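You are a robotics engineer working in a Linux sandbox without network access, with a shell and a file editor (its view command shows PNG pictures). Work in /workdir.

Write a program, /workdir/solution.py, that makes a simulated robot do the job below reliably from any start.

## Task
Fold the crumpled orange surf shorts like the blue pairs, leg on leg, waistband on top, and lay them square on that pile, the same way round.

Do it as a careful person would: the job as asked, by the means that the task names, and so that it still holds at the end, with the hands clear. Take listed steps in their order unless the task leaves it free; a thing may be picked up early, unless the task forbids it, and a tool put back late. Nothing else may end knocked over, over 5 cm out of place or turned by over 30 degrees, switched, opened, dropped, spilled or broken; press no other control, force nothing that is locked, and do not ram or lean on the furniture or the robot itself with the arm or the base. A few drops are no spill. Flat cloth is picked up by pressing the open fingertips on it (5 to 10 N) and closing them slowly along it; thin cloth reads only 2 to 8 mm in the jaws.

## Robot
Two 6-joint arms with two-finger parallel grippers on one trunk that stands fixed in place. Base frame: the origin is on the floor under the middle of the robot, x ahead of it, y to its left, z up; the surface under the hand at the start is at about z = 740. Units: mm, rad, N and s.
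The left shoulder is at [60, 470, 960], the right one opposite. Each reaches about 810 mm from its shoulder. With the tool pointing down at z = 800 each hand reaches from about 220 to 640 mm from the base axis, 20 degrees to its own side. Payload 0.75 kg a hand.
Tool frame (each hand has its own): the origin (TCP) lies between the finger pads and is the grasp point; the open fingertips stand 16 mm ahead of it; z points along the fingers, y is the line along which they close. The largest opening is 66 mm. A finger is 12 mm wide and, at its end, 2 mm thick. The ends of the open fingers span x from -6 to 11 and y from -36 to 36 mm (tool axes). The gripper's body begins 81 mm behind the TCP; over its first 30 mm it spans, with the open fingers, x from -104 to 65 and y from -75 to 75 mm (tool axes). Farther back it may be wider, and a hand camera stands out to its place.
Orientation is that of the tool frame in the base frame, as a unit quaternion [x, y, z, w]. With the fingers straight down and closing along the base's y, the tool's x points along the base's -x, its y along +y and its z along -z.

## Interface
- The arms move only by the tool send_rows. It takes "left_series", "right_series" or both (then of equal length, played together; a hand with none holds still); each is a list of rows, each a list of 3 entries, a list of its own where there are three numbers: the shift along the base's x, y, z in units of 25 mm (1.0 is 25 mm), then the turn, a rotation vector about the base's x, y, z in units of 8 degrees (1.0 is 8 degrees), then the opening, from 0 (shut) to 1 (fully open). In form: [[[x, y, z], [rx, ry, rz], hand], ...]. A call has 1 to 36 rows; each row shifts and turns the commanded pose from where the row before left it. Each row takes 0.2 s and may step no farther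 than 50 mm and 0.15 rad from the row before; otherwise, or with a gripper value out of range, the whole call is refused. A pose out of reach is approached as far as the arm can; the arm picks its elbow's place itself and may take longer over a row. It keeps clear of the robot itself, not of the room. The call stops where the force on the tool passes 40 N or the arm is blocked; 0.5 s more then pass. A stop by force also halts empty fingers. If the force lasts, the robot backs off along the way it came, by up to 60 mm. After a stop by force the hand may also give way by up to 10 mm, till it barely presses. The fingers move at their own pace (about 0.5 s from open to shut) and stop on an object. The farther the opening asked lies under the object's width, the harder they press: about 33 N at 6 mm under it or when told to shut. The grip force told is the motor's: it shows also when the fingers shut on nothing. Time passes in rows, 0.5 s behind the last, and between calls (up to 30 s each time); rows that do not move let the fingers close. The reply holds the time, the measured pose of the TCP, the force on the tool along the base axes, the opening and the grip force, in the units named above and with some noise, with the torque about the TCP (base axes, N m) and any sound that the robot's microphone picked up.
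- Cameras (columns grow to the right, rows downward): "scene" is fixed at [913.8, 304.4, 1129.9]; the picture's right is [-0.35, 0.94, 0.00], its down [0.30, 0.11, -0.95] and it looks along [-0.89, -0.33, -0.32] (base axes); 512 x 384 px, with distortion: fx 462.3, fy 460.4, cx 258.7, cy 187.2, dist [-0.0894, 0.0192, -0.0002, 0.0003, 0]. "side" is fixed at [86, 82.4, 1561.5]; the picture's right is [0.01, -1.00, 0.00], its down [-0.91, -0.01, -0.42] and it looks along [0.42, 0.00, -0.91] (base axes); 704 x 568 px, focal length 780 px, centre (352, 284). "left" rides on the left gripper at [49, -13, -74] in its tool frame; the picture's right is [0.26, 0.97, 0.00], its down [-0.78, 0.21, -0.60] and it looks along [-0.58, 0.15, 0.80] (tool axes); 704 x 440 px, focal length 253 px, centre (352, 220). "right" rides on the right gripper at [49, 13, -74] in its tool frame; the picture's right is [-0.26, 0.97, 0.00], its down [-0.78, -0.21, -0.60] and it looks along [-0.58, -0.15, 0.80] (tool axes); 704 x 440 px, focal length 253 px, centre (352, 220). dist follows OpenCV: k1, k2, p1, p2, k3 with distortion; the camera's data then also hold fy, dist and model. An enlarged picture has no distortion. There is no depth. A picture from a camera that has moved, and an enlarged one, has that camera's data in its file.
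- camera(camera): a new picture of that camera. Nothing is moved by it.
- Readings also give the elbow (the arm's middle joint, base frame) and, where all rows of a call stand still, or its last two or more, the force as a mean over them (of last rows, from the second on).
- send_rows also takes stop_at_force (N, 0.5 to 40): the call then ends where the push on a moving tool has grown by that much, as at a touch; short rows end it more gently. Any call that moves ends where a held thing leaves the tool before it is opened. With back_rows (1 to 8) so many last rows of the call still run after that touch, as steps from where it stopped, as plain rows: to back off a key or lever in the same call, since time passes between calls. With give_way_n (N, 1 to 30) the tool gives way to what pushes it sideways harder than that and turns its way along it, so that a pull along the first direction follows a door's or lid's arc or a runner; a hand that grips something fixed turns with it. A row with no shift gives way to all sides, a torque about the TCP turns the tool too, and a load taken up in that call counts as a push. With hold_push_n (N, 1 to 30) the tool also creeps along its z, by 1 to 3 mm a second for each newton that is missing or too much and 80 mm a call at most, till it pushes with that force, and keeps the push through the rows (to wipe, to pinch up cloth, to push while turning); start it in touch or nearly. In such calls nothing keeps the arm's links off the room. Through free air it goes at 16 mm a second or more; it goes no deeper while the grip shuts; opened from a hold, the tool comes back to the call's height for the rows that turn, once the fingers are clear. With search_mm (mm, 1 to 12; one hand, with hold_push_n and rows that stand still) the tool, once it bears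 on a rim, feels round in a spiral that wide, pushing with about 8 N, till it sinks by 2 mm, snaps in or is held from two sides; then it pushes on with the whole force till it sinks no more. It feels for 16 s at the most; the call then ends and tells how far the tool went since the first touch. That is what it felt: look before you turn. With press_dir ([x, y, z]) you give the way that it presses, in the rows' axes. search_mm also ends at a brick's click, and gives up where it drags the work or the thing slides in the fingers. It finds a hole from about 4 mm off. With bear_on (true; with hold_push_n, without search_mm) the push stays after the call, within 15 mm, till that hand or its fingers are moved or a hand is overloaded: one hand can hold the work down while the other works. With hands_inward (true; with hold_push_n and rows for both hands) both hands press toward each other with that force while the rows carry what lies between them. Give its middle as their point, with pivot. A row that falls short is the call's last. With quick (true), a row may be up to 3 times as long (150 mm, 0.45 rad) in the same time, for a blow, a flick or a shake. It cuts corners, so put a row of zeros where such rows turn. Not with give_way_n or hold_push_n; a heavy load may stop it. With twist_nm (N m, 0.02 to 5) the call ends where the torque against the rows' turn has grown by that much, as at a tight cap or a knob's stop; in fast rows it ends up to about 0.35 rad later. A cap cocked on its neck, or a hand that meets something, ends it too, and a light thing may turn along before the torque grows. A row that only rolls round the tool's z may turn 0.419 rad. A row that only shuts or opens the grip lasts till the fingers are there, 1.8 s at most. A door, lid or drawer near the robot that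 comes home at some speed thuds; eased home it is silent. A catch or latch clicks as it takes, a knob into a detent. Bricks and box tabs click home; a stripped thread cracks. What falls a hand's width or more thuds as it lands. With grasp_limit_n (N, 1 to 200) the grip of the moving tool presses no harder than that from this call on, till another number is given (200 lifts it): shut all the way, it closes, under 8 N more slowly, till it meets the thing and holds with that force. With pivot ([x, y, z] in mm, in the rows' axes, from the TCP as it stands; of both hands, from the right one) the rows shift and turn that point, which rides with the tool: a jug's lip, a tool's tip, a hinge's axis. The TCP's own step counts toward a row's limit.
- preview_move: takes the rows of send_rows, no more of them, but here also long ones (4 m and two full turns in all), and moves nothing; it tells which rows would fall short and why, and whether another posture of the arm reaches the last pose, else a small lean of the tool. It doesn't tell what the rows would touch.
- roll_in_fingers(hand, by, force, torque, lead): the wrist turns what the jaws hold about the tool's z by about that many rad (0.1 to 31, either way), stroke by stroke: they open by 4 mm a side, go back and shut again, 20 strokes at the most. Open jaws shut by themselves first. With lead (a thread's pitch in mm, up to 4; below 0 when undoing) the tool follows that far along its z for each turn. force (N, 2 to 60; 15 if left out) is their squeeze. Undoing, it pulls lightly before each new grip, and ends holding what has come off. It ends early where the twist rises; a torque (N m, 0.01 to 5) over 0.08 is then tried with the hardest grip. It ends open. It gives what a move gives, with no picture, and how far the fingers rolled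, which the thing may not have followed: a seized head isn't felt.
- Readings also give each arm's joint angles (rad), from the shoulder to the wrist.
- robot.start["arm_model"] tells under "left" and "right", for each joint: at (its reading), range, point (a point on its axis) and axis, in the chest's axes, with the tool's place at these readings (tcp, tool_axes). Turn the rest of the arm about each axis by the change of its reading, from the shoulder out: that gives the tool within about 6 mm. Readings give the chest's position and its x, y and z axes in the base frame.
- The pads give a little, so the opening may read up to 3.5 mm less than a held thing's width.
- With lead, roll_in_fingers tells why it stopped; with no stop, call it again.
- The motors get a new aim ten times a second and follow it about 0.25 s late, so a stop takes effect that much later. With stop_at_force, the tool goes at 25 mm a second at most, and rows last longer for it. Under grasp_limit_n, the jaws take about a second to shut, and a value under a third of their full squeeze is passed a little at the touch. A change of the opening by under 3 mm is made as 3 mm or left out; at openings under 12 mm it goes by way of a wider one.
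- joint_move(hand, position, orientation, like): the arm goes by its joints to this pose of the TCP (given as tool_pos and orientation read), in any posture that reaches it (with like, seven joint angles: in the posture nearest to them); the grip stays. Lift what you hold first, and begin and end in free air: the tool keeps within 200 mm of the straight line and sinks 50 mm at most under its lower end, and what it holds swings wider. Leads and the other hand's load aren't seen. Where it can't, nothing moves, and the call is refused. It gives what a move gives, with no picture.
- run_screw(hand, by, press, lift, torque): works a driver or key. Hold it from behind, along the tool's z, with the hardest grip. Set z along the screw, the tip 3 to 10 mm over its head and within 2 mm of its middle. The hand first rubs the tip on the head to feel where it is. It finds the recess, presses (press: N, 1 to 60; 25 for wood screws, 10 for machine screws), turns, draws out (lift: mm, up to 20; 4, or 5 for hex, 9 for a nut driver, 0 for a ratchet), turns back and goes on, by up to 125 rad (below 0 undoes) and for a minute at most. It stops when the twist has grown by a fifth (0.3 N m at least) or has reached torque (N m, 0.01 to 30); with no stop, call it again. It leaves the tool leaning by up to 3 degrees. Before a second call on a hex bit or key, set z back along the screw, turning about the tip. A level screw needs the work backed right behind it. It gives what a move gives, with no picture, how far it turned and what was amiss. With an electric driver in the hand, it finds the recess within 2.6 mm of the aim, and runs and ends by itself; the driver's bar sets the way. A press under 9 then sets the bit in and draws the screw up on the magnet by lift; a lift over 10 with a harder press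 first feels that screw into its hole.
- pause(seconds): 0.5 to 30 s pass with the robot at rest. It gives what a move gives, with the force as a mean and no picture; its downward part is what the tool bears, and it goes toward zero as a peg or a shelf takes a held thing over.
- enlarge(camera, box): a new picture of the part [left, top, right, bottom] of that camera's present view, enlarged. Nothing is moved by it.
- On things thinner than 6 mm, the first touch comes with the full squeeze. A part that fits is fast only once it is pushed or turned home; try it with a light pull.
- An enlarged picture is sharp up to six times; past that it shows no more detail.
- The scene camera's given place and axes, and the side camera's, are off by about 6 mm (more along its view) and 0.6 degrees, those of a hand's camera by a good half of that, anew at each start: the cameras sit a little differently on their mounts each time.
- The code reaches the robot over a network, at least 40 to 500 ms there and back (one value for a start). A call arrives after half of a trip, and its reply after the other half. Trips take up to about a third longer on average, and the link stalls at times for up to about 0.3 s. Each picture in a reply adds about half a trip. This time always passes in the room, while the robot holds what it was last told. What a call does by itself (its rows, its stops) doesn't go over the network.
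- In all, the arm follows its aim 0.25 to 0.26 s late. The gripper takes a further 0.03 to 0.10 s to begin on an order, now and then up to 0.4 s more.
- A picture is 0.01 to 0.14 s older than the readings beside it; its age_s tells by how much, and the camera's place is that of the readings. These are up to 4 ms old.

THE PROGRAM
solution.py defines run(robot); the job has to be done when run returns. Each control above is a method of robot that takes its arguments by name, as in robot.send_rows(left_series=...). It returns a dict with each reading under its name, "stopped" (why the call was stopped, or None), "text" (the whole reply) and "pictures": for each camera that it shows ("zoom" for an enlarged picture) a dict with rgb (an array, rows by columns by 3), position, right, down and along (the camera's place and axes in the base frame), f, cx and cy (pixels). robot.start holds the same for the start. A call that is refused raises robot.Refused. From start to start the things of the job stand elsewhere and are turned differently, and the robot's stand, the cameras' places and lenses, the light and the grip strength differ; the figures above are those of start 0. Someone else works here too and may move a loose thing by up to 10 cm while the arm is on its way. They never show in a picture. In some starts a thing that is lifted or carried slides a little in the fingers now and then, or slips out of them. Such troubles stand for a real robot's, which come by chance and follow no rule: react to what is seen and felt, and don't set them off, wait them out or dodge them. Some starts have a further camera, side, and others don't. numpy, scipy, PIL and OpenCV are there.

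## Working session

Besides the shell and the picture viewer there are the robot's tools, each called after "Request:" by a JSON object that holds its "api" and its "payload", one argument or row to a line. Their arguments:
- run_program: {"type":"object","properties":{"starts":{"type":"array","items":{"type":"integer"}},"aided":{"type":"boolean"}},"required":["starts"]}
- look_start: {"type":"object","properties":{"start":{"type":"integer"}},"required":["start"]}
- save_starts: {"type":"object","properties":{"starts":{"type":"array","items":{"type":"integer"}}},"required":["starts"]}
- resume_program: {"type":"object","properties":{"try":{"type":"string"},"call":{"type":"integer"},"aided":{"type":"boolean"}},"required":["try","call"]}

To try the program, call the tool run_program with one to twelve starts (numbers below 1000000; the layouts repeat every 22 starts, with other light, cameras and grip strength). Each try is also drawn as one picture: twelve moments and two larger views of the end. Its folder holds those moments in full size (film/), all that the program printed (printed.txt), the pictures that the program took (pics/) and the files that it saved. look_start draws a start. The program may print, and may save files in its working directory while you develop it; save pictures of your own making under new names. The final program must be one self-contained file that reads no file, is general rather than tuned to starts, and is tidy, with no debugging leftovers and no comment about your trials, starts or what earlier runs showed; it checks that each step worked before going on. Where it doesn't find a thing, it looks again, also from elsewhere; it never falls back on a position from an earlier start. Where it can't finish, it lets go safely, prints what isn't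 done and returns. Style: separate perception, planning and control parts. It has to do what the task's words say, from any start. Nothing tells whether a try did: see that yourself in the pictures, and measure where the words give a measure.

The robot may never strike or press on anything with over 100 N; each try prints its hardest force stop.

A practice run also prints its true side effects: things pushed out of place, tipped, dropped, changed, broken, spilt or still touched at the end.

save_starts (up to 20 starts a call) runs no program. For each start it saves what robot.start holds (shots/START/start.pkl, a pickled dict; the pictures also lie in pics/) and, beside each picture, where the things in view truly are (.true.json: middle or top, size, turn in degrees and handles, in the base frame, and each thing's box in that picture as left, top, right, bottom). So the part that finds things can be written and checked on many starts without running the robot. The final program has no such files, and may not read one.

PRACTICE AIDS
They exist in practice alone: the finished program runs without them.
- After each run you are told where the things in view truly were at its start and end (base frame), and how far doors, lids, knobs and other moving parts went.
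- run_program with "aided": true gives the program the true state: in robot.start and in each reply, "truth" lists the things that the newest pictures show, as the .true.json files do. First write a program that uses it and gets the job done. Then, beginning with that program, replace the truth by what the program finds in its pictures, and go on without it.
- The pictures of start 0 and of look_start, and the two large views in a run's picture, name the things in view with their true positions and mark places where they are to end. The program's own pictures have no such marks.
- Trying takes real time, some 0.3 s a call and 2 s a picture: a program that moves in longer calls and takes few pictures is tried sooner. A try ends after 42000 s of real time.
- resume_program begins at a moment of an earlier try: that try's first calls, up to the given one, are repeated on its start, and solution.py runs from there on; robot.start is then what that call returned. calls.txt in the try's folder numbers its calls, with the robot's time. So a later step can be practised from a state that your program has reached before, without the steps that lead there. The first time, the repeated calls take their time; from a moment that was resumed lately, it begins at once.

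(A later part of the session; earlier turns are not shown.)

View /workdir/start0/pics/000_side.png

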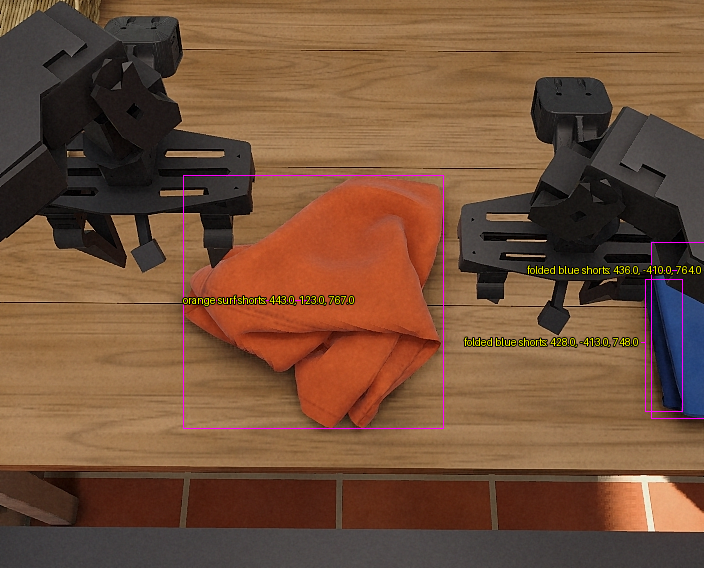

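View /workdir/tmp/m1.png

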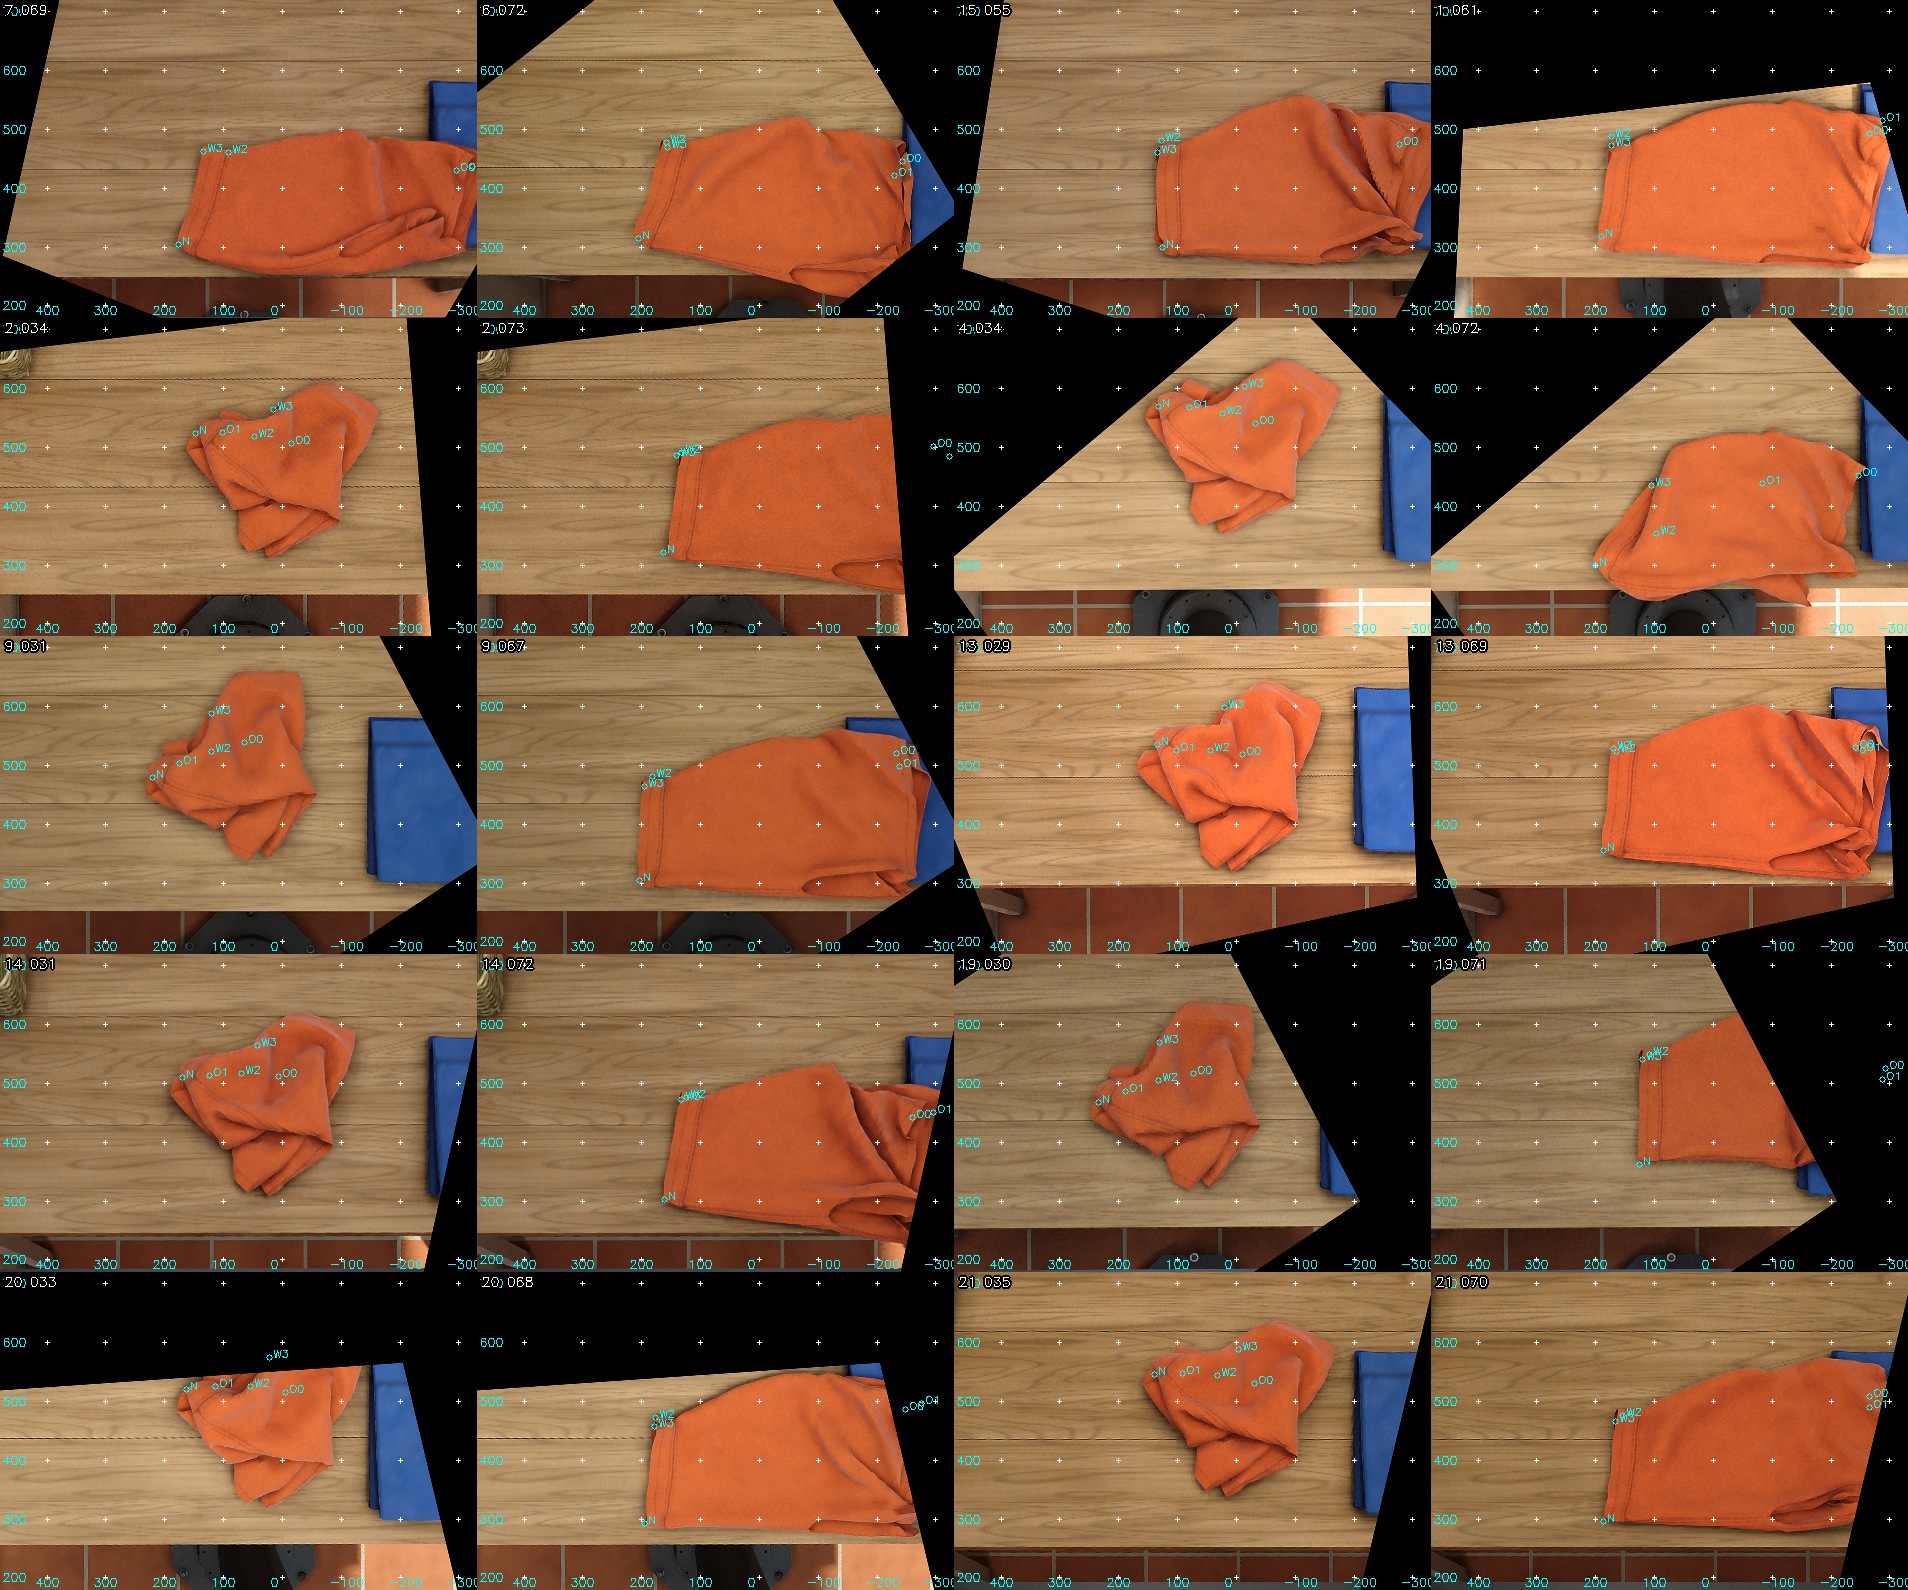

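View /workdir/tmp/a2.png

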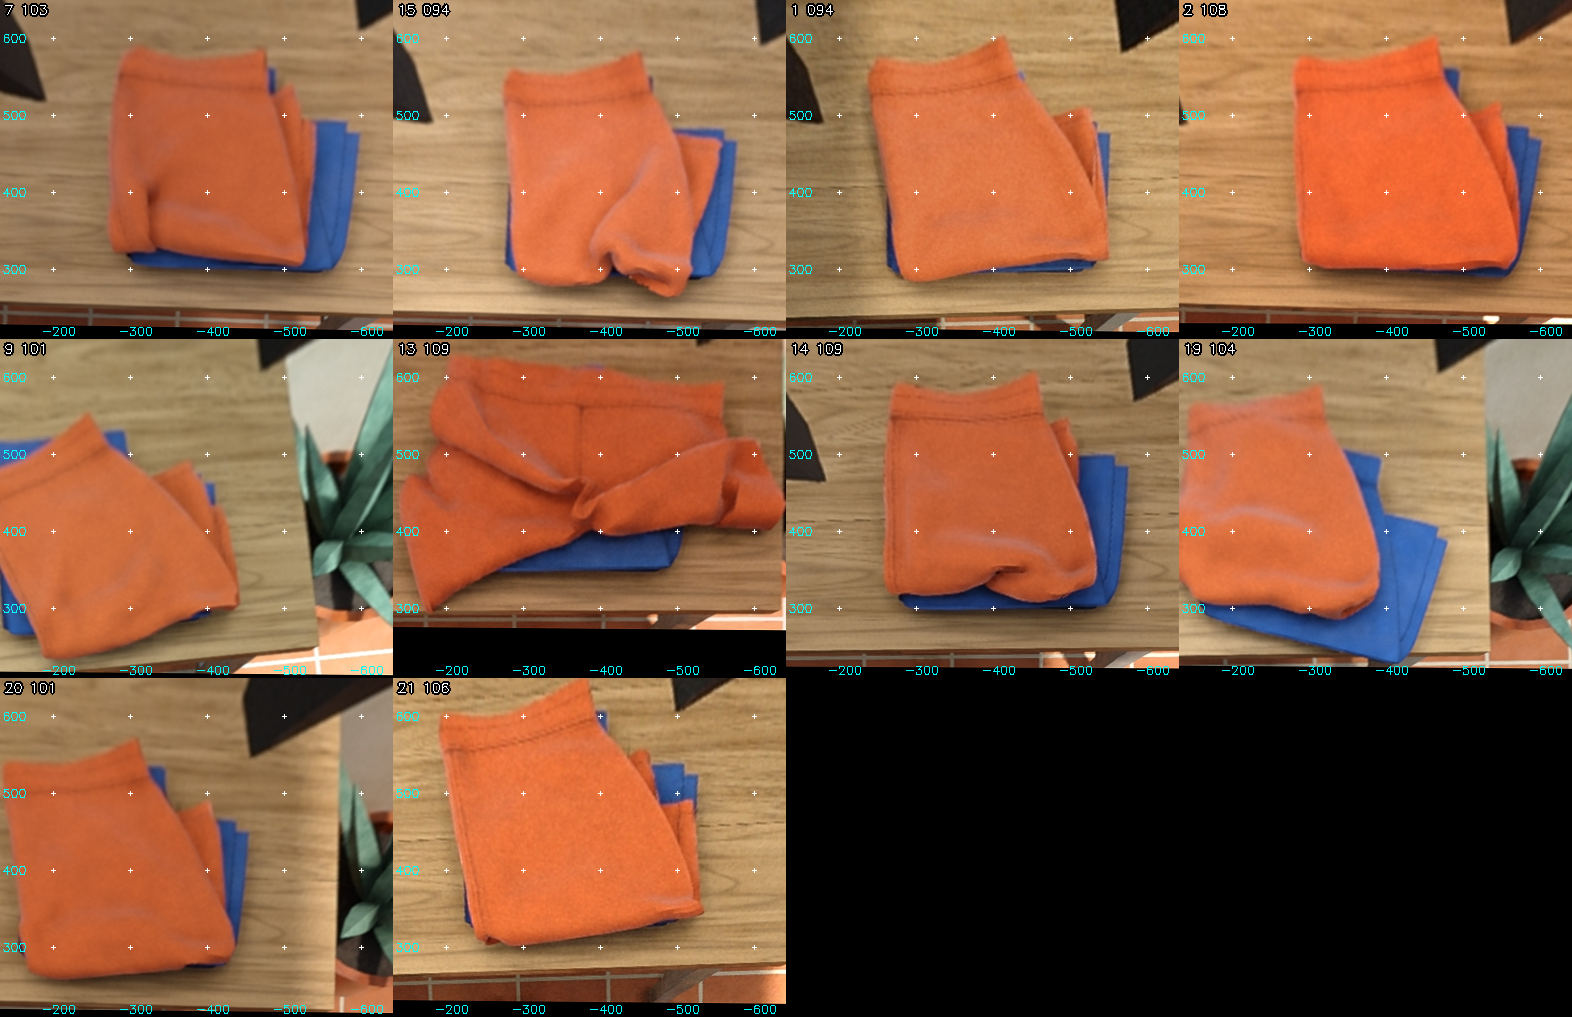

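```bash
cd /workdir && ls -la --time-style=full-iso exp | awk '{print $6,substr($7,1,5),$5,$9}' | sort; ls runs | cut -c1-3 | uniq -c | tr '\n' ' '; for r in 014 015 016 017 018 019 020 021; do for d in runs/${r}_*; do echo "$d: $(tr '\n' ' ' < $d/printed.txt | grep -o 'seen.*' | cut -c1-130)"; done; done 2>/dev/null | head -100
```

```text
   
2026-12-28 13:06 4967 lib0.py
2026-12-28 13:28 4045 e3.py
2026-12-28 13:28 6865 lib1.py
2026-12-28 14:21 6229 e4.py
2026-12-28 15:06 8366 e5.py
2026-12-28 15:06 8614 lib2.py
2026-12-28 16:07 2004 e6.py
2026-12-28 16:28 4725 e7.py
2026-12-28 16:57 1448 e8.py
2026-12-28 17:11 7368 j1.py
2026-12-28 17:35 9363 j2.py
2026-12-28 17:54 9143 j3.py
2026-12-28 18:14 1010 v1.py
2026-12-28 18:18 10069 j4.py
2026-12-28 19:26 12392 j5.py
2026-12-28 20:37 13046 j6.py
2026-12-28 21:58 14224 j7.py
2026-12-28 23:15 13486 j8.py
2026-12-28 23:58 5711 dbg.py
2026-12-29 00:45 13337 j9.py
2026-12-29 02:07 13714 j10.py
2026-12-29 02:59 14089 j10b.py
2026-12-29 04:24 4096 ..
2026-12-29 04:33 14734 j11.py
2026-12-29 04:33 4096 .
      1 004       1 005       4 006      12 007      12 008      12 009      12 010      12 011       1 012      12 013      12 014      12 015       1 016      12 017      12 018      12 019      12 020      12 021      12 022       1 023       1 024       1 025       1 026       1 027       1 028       1 029       1 030       1 031      12 032 runs/014_start0: 
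runs/014_start11: 
runs/014_start12: seen 13 322 -147 230 | O0 139 154, O1 299 -122, W2 332 -91, W3 283 97, N 252 -78 box 10 208, 317 128, 360 -99, 154 -181 top 818 t 
runs/014_start13: 
runs/014_start15: 
runs/014_start16: 
runs/014_start19: 
runs/014_start2: 
runs/014_start20: 
runs/014_start3: 
runs/014_start5: 
runs/014_start7: 
runs/015_start0: 
runs/015_start11: 
runs/015_start12: 
runs/015_start13: seen)]             ~~~~~~~~~~^^^^^^^^ ValueError: setting an array element with a sequence. The requested array has an inhomogeneo
runs/015_start14: 
runs/015_start15: seen -9 306 -54 221 | O0 94 200, O1 200 203, W2 272 101, W3 279 97, N 246 -67 box 8 -31, -9 212, 202 211, 246 -67 top 820 t 53.1; 
runs/015_start16: 
runs/015_start2: 
runs/015_start3: 
runs/015_start4: 
runs/015_start5: seen -28 307 -115 250 | O0 131 211, O1 262 -86, W2 292 -94, W3 261 83, N 197 -86 box -6 236, 61 245, 296 -77, 117 -129 top 820 t 6
runs/015_start7: 
runs/016_start0: 
runs/017_start0: 
runs/017_start10: seen -37 282 -59 267 | O0 112 212, O1 170 146, W2 260 89, W3 267 95, N 200 -68 box -34 30, 6 261, 269 94, 200 -68 top 835 t 87.6; 
runs/017_start11: 
runs/017_start12: 
runs/017_start15: 
runs/017_start16: 
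runs/017_start18: seen -31 293 -101 264 | O0 121 192, O1 210 165, W2 250 40, W3 260 28, N 167 -114 box -37 -9, 50 259, 263 29, 167 -114 top 821 t 95
runs/017_start3: seen 19 325 -147 220 | O0 138 130, O1 241 -99, W2 326 -61, W3 273 103, N 270 -66 box 24 208, 304 124, 321 -99, 73 -165 top 818 t 6
runs/017_start5: seen -8 215 -50 273 | O0 61 184, O1 183 181, W2 244 85, W3 237 86, N 166 -67 box -56 44, 0 265, 244 85, 166 -67 top 834 t 73.9; 
runs/017_start6: seen -7 279 -72 252 | O0 169 198, O1 232 154, W2 268 55, W3 258 100, N 197 -74 box -2 -20, 25 245, 239 154, 199 -74 top 826 t 88.3
runs/017_start7: 
runs/017_start8: 
runs/018_start0: seen -39 262 -33 283 | O0 68 207, O1 179 217, W2 244 114, W3 237 131, N 187 -39 top 826 t 81.7; no O;    W 234 99 grip 3.7 3.5 see
runs/018_start10: seen -47 240 -32 281 | O0 74 215, O1 188 166, W2 198 131, W3 233 128, N 187 -24 top 827 t 84.7;    O 176 187 grip 6.0 2.8 seen -29
runs/018_start11: seen -39 274 -40 282 | O0 83 222, O1 158 196, W2 239 117, W3 248 102, N 188 -43 top 823 t 71.8;    O 155 223 grip 4.6 3.4 seen -8 
runs/018_start12: seen -31 262 -28 279 | O0 107 194, O1 164 175, W2 209 155, W3 243 137, N 203 -27 top 827 t 81.5;    O 177 218 grip 6.4 2.1 seen -1
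runs/018_start15: seen -19 294 -161 263 | O0 70 190, O1 203 -160, W2 269 -4, W3 263 127, N 211 -38 top 820 t 67.5; no O;    M 278 -16 grip 3.2 2.2 s
runs/018_start17: seen -5 288 -159 290 | O0 139 289, O1 174 -89, W2 291 -49, W3 207 210, N 254 63 top 825 t 107.5;    O 151 289 grip 2.5 2.5 seen -2
runs/018_start18: 
runs/018_start3: 
runs/018_start5: seen -26 258 -238 297 | O0 92 216, O1 204 -252, W2 251 -123, W3 246 164, N 223 18 top 820 t 81.9;    O 145 227 grip 3.2 3.2 seen -
runs/018_start6: seen -3 288 -148 275 | O0 142 206, O1 140 -136, W2 274 -150, W3 240 183, N 237 25 top 820 t 95.6;    O 196 231 grip 2.8 2.8 seen -
runs/018_start7: seen -39 256 -33 274 | O0 121 221, O1 214 168, W2 199 124, W3 242 138, N 211 -17 top 821 t 84.7;    O 194 181 grip 2.6 2.5 seen -2
runs/018_start8: seen 4 319 -149 254 | O0 60 160, O1 196 -127, W2 304 -46, W3 277 111, N 236 -56 top 810 t 68.2; no O;    M 302 -37 grip 0.0 0.0 se
runs/019_start0: seen -21 317 28 330 | O0 276 280, O1 317 306, W2 400 237, W3 388 223, N 387 55 top 823 t 91.0; 
runs/019_start10: seen -7 315 14 320 | O0 136 324, O1 185 325, W2 225 317, W3 240 325, N 335 183 top 824 t 98.5; 
runs/019_start11: seen -17 352 -126 305 | O0 113 297, O1 179 -16, W2 392 -72, W3 271 238, N 320 64 top 816 t 81.8; 
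runs/019_start12: seen -16 339 27 344 | O0 170 180, O1 220 240, W2 314 121, W3 314 105, N 266 -56 top 832 t 97.8; 
runs/019_start15: seen -25 289 -110 295 | O0 141 296, O1 141 -0, W2 311 -128, W3 250 240, N 295 65 top 835 t 82.1; 
runs/019_start17: seen -34 315 37 341 | O0 61 314, O1 75 340, W2 230 345, W3 240 336, N 336 192 top 828 t 107.1; 
runs/019_start18: seen -12 327 -120 277 | O0 150 273, O1 156 -7, W2 319 -115, W3 231 232, N 283 55 top 827 t 109.7; 
runs/019_start3: seen -9 342 -120 258 | O0 155 253, O1 149 -15, W2 367 -54, W3 267 188, N 291 7 top 814 t 77.0; 
runs/019_start5: seen -21 316 16 328 | O0 123 319, O1 176 325, W2 210 322, W3 215 332, N 317 190 top 819 t 92.8; 
runs/019_start6: seen -15 332 -96 283 | O0 284 148, O1 97 -38, W2 236 -174, W3 320 76, N 237 -86 top 817 t 105.0; 
runs/019_start7: seen -18 298 43 361 | O0 247 84, O1 302 76, W2 318 28, W3 327 10, N 222 -114 top 830 t 92.0; 
runs/019_start8: seen -12 330 36 349 | O0 282 208, O1 313 180, W2 331 88, W3 343 81, N 255 -76 top 827 t 77.4; 
runs/020_start0: seen -41 249 -41 258 | O0 152 182, O1 187 181, W2 215 162, W3 216 161, N 200 -5 top 818 t 140.3; 
runs/020_start10: seen -58 227 -33 264 | O0 178 162, O1 201 164, W2 189 180, W3 208 170, N 180 5 top 817 t 154.9; 
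runs/020_start11: seen -58 253 -45 257 | O0 65 245, O1 161 189, W2 231 129, W3 229 126, N 202 -46 top 816 t 128.8; 
runs/020_start12: seen -41 284 -34 275 | O0 111 201, O1 165 216, W2 260 136, W3 254 134, N 226 -36 top 819 t 150.0; 
runs/020_start15: seen -44 272 -56 248 | O0 168 200, O1 209 184, W2 252 109, W3 247 99, N 212 -59 top 817 t 76.5; 
runs/020_start17: seen -59 236 -205 231 | O0 160 176, O1 131 -8, W2 214 -221, W3 226 79, N 184 -98 top 817 t 104.0; 
runs/020_start18: seen -58 244 -170 217 | O0 150 170, O1 21 -64, W2 261 -31, W3 213 104, N 191 -74 top 804 t 109.9; 
runs/020_start3: seen -60 261 -67 246 | O0 154 176, O1 194 162, W2 235 93, W3 230 96, N 194 -68 top 819 t 121.3; 
runs/020_start5: seen -48 230 -59 237 | O0 145 150, O1 179 139, W2 211 107, W3 206 109, N 170 -58 top 816 t 147.5; 
runs/020_start6: seen -59 195 -68 354 | O0 116 151, O1 172 118, W2 168 120, W3 165 128, N 149 -45 top 816 t 171.2; 
runs/020_start7: seen -59 236 -102 236 | O0 120 200, O1 160 175, W2 224 32, W3 211 32, N 133 -104 top 820 t 144.9; 
runs/020_start8: seen -60 270 -55 237 | O0 176 173, O1 204 149, W2 244 109, W3 238 104, N 213 -62 top 815 t 125.8; 
runs/021_start0: seen 13 307 -5 291 | O0 228 239, O1 240 261, W2 250 228, W3 256 230, N 289 63 top 822 t 90.6; 
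runs/021_start10: seen 11 310 -15 276 | O0 203 246, O1 238 229, W2 298 181, W3 283 202, N 297 30 top 812 t 102.4; 
runs/021_start11: seen -0 322 2 300 | O0 154 283, O1 162 299, W2 290 210, W3 286 203, N 300 35 top 816 t 84.2; 
runs/021_start12: seen -20 305 -106 275 | O0 176 265, O1 130 -40, W2 345 -58, W3 279 164, N 275 -18 top 814 t 103.0; 
runs/021_start15: seen 11 302 -18 273 | O0 202 259, O1 221 207, W2 263 199, W3 253 207, N 272 45 top 821 t 81.2; 
runs/021_start17: seen 22 311 -24 273 | O0 191 263, O1 194 274, W2 307 162, W3 294 183, N 308 7 top 815 t 115.6; 
runs/021_start18: seen 11 304 -14 273 | O0 183 262, O1 233 235, W2 267 193, W3 256 212, N 273 38 top 817 t 112.0; 
runs/021_start3: seen 14 308 -139 258 | O0 213 210, O1 67 -22, W2 330 -23, W3 256 178, N 260 -4 top 826 t 79.2; 
runs/021_start5: seen 6 277 -142 260 | O0 160 250, O1 62 -31, W2 299 -31, W3 246 158, N 229 -22 top 829 t 95.8; 
runs/021_start6: seen -11 306 -33 272 | O0 172 236, O1 235 171, W2 257 196, W3 251 217, N 269 44 top 816 t 103.4; 
runs/021_start7: seen 20 312 -10 270 | O0 227 242, O1 245 245, W2 285 217, W3 278 224, N 304 63 top 812 t 91.5; 
runs/021_start8: seen 13 326 3 304 | O0 172 303, O1 200 301, W2 270 231, W3 267 238, N 306 72 top 817 t 77.8; 
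```

```bash
cd /workdir && for r in 014 015 016 017 019 020; do d=$(ls -d runs/${r}_* | head -1); echo "== $d"; awk '/def lay\(/{p=1} /def packet|^def |^class /{if(p&&!/def lay/){exit}} p' $d/solution.py | cut -c1-260; grep -A2 "def variant_values" $d/solution.py | cut -c1-300; done
```

```text
== runs/014_start0
    def lay(s, width):
        a = s.arms; d = width - 52; l, r = a.aim[LEFT], a.aim[RIGHT]; m = (l.tip + r.tip) / 2; yr = r.yaw - 90; gam, tau, low = V['lay']; t = s.pile.turn
        def hands(mid, phi, g=0, tilt=0, out=0): return both_hands(mid, phi, d, Pose(LEFT, UP, phi - 90), Pose(RIGHT, UP, yr + phi - 90 + g, out), tilt)
        def at(along, z, g, tilt):
            c = s.pile.place(along, 16, z)
            while not Pose(LEFT, c, 0).reachable(590): c = c + [0, 2, 0]
            return hands(c - d / 2 * (heading(90 + t) * np.cos(np.radians(tilt)) + UP * np.sin(np.radians(tilt))), 90 + t, g, tilt, 10)
        prof = [(3, 300, 1025, 1), (5, 165, 900, 1), (5, 70, 820, .3), (2, 42, 798, 0)] if not low else [(3, 320, 1000, 1), (4, 255, 880, 1), (3, 190, 840, .6), (4, 100, 818, .2), (4, 42, 798, 0)]
        a.move((5, *hands(at_height(m, 890), 180)), (4, *hands(at_height(m + [10, -10, 0], 1065), 172)), (8, *at(345, 1075 + tau * 2, gam, tau))); SAY('hang'); TRUTH()
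        a.move(*[(n, *at(x, z + tau * 2 * k, gam * min(1, 2 * k), tau * k)) for n, x, z, k in prof])
        l, r = a.aim[LEFT], a.aim[RIGHT]; print('c', l.tip[:2], end='; ')
        a.move((2, r.moved([0, -8, -10]), l.moved([0, 3, 0], opening=.35)), (2, l.moved([-15, 50, 25], opening=.35), r.moved([0, -12, -6], opening=.5)), (2, l.moved([-20, 130, 80], opening=.35), r.moved([0, -25, 60], opening=.5)))
        a.move((1, Pose(LEFT, np.array([330., 200, 1000]), 0, 20), s.over), quick=True)
def variant_values(k):
    return dict(neck=NECK['ABCDABCDABAB'[k]], lvl=26, rake=(0, 14), u=258, lay=LAY[[0, 1, 2, 3, 1, 2, 3, 0, 2, 3, 0, 1][k]], span=[398, 420][k // 4 % 2],
                drag=None if k < 8 else [(430, 100, 737), (460, 70, 737)][(k - 8) // 2])
== runs/015_start0
    def lay(s, width):
        a = s.arms; d = width - 52; l, r = a.aim[LEFT], a.aim[RIGHT]; m = (l.tip + r.tip) / 2; yr = r.yaw - 90; gam, tau, low = V['lay']; t = s.pile.turn
        def hands(mid, phi, g=0, tilt=0, out=0): return both_hands(mid, phi, d, Pose(LEFT, UP, phi - 90), Pose(RIGHT, UP, yr + phi - 90 + g, out), tilt)
        def at(along, z, g, tilt):
            c = s.pile.place(along, 16, z)
            while not Pose(LEFT, c, 0).reachable(590): c = c + [0, 2, 0]
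            return hands(c - d / 2 * (heading(90 + t) * np.cos(np.radians(tilt)) + UP * np.sin(np.radians(tilt))), 90 + t, g, tilt, 10)
        prof = [(3, 300, 1025, 1), (5, 165, 900, 1), (5, 70, 820, .3), (2, 42, 798, 0)] if not low else [(3, 320, 1000, 1), (4, 255, 880, 1), (3, 190, 840, .6), (4, 100, 818, .2), (4, 42, 798, 0)]
        a.move((5, *hands(at_height(m, 890), 180)), (4, *hands(at_height(m + [10, -10, 0], 1065), 172)), (8, *at(345, 1075 + tau * 2, gam, tau))); SAY('hang'); TRUTH()
        a.move(*[(n, *at(x, z + tau * 2 * k, gam * min(1, 2 * k), tau * k)) for n, x, z, k in prof])
        l, r = a.aim[LEFT], a.aim[RIGHT]; print('c', l.tip[:2], end='; ')
        a.move((2, r.moved([0, -8, -10]), l.moved([0, 3, 0], opening=.35)), (2, l.moved([-15, 50, 25], opening=.35), r.moved([0, -12, -6], opening=.5)), (2, l.moved([-20, 130, 80], opening=.35), r.moved([0, -25, 60], opening=.5)))
        a.move((1, Pose(LEFT, np.array([330., 200, 1000]), 0, 20), s.over), quick=True)
def variant_values(k):
    return dict(neck=NECK['ABCD'[k % 4]], lvl=26, rake=(0, 14), u=258, lay=LAY[[0, 1, 2, 3, 1, 2, 3, 0, 2, 3, 0, 1][k]], span=[398, 420][k // 4 % 2], drag=(415, 100, 737))

== runs/016_start0
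def variant_values(k): return {}
class Job:
    def __init__(s, robot): s.arms = Arms(robot); s.robot = robot
== runs/017_start0
    def lay(s, width):
        a = s.arms; d = width - 52; l, r = a.aim[LEFT], a.aim[RIGHT]; m = (l.tip + r.tip) / 2; yr = r.yaw - 90; gam, tau, low = V['lay']; t = s.pile.turn
        def hands(mid, phi, g=0, tilt=0, out=0): return both_hands(mid, phi, d, Pose(LEFT, UP, phi - 90), Pose(RIGHT, UP, yr + phi - 90 + g, out), tilt)
        def at(along, z, g, tilt):
            c = s.pile.place(along, 16, z)
            while not Pose(LEFT, c, 0).reachable(590): c = c + [0, 2, 0]
            return hands(c - d / 2 * (heading(90 + t) * np.cos(np.radians(tilt)) + UP * np.sin(np.radians(tilt))), 90 + t, g, tilt, 10)
        prof = [(3, 300, 1025, 1), (5, 165, 900, 1), (5, 70, 820, .3), (2, 42, 798, 0)] if not low else [(3, 320, 1000, 1), (4, 255, 880, 1), (3, 190, 840, .6), (4, 100, 818, .2), (4, 42, 798, 0)]
        a.move((5, *hands(at_height(m, 890), 180)), (4, *hands(at_height(m + [10, -10, 0], 1065), 172)), (8, *at(345, 1075 + tau * 2, gam, tau))); SAY('hang'); TRUTH()
        a.move(*[(n, *at(x, z + tau * 2 * k, gam * min(1, 2 * k), tau * k)) for n, x, z, k in prof])
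        l, r = a.aim[LEFT], a.aim[RIGHT]; print('c', l.tip[:2], end='; ')
        a.move((2, r.moved([0, -8, -10]), l.moved([0, 3, 0], opening=.35)), (2, l.moved([-15, 50, 25], opening=.35), r.moved([0, -12, -6], opening=.5)), (2, l.moved([-20, 130, 80], opening=.35), r.moved([0, -25, 60], opening=.5)))
        a.move((1, Pose(LEFT, np.array([330., 200, 1000]), 0, 20), s.over), quick=True)
def variant_values(k):
    return dict(neck=([0, 10][k % 2], [18, 23, 28][k // 2 % 3], 60), lvl=26, rake=(0, 14), u=258, lay=LAY[[0, 1, 2, 3, 1, 2, 3, 0, 2, 3, 0, 1][k]], span=[398, 410][k // 6], drag=(415, 100, 737))

== runs/019_start0
    def lay(s, width):
        a = s.arms; d = width - V['d']; l, r = a.aim[LEFT], a.aim[RIGHT]; m = (l.tip + r.tip) / 2; P = s.pile; turn = r.yaw - 90
        def hands(x, y, z):
            p, q = both_hands(np.array([x, y, z]), 180, d, Pose(LEFT, UP, 90), Pose(RIGHT, UP, r.yaw)); return p, q.leaning(90, V['lean'])
        x = P.near[0] + 55 + d / 2
        a.move((5, *hands(m[0] + 10, m[1] + 30, 860)), (5, *hands(x, 55, 985)), (3, *hands(x, 65, 975))); SAY('hang'); WHERE(s); print('dist %.0f/%.0f' % (flat_distance(a.tip(LEFT), a.tip(RIGHT)), d), end='; ')
        a.move((2, *hands(x, 40, 950)), (7, *hands(x, -120, 885)), (5, *hands(x, -225, 805))); SAY('down')
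        l, r = a.aim[LEFT], a.aim[RIGHT]
        a.move((2, l.moved([0, 0, -5], opening=.35)), (3, l.moved([-50, 0, 25], opening=.35)), (2, l.moved([-70, 80, 110], opening=.35)))
        a.move((1, Pose(LEFT, P.place(0, -230, 1130), -40).pointing_at(P.place(60, 60, 770))), quick=True); WHERE(s)
        here = P.measure(r.tip); alpha = 90 - P.turn; path = V['path']
        for n, goal in enumerate(path):
            goal = np.array(goal, float); legs = []; count = int(np.linalg.norm(goal - here) / V['step']) + 1; step = (goal - here) / count
            for _ in range(count):
                here = here + step; alpha -= np.degrees(np.linalg.norm(step) / 218 * np.sin(np.radians(alpha + 36.5) - np.arctan2(step[1], -step[0])))
                legs.append((1, Pose(RIGHT, P.place(*here, V['hz']), P.turn + alpha + turn, opening=0).leaning(P.turn + alpha, V['lean'] * np.clip(here[0] / 200, 0, 1)).in_reach()))
            a.move(*legs)
            if n >= len(path) - 3: print('a%.0f' % alpha, I(P.measure(a.tip(RIGHT))), a.opening(RIGHT), end=' '); WHERE(s)
        h = a.aim[RIGHT]; right = heading(P.turn - 90)
        a.move((2, h.moved(-8 * UP)), (2, h.moved(12 * right - 8 * UP, opening=.5)), (3, h.moved(30 * right + 70 * UP, opening=.5)))
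        a.move((1, s.over), quick=True)
def variant_values(k):
    paths = [[(330, 60), (370, 150), (350, 215), (280, 235), (140, 227), (14, 220)], [(300, 100), (300, 220), (240, 280), (150, 275), (14, 220)], [(340, 100), (350, 220), (290, 290), (180, 280), (14, 220)]]
    return dict(neck=(5, 19, 24.5), lvl=26, rake=(0, 14), u=262, span=422, d=78, drag=(415, 100, 737), tz=763, lean=[0, 30][k % 2], path=paths[k // 2 % 3], hz=[792, 805][k // 6], step=25)
== runs/020_start0
    def lay(s, width):
        a = s.arms; d = width - V['d']; l, r = a.aim[LEFT], a.aim[RIGHT]; P = s.pile; x = P.near[0] + 50
        def hands(c, alpha, roll=0):
            while not Pose(LEFT, c, 0).reachable(): c = c + [0, 2, 0]
            return Pose(LEFT, c, alpha, opening=0), Pose(RIGHT, c + d * heading(alpha - 90), alpha + r.yaw - 90, opening=0).leaning(alpha + 90, roll)
        at = lambda y, z, alpha=90: hands(np.array([x, y, z]), alpha)
        a.move((5, *hands(at_height(l.tip + [10, 30, 0], 860), 90)), (5, *at(50, 985)), (2, *at(60, 975))); SAY('hang'); WHERE(s)
        z = V['hz']; t = P.turn; k = V['roll']; y1 = P.near[1]
        a.move((2, *at(35, 950)), (6, *at(-100, 890)), (3, *at((y1 - 100) / 2, z + 25, 85)), (4, *hands(P.place(62, -25, z + 10), t + 72)), *[(2, *hands(P.place(62, -10, z), t + al, k * max(0, 1 - al / 45))) for al in (60, 48, 36, 24)],
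               (2, *hands(P.place(54, -5, (z + 800) / 2), t + 10, k * .8)), (2, *hands(P.place(40, -5, 800), t + V['end'], k))); SAY('down')
        l, r = a.aim[LEFT], a.aim[RIGHT]; l = l.but(out=0); print('c', I(P.measure(a.tip(LEFT))), 'h', I(P.measure(a.tip(RIGHT))), end='; ')
        a.move((2, l.moved([0, 3, 0], opening=.35)), (2, l.moved([-15, 45, 25], opening=.35)), (2, l.moved([-20, 130, 80], opening=.35)))
        a.move((1, Pose(LEFT, P.place(0, -230, 1130), -25).pointing_at(P.place(60, 60, 770))), quick=True); WHERE(s)
        h = r.but(tip=P.place(14, 222, 792)); right = heading(P.turn - 90)
        a.move((3, h), (2, h.moved(8 * right, opening=.4)), (2, h.moved(35 * right + 10 * UP, opening=.4)), (2, h.moved(65 * right + 60 * UP, opening=.4)))
        a.move((1, s.over), quick=True)
def variant_values(k):
    return dict(neck=(5, 19, 24.5), lvl=26, rake=(0, 14), u=262, span=422, d=78, drag=(415, 100, 737), tz=763, trials=('ABCDEF' * 3)[k % 6:][:4] if k < 6 else ('FEDCBA' * 3)[k % 6:][:4] if k < 9 else '', roll=[45, 0, 45][k % 3], hz=[825, 845][k % 2], end=[0, -6][k // 2 % 2])
```

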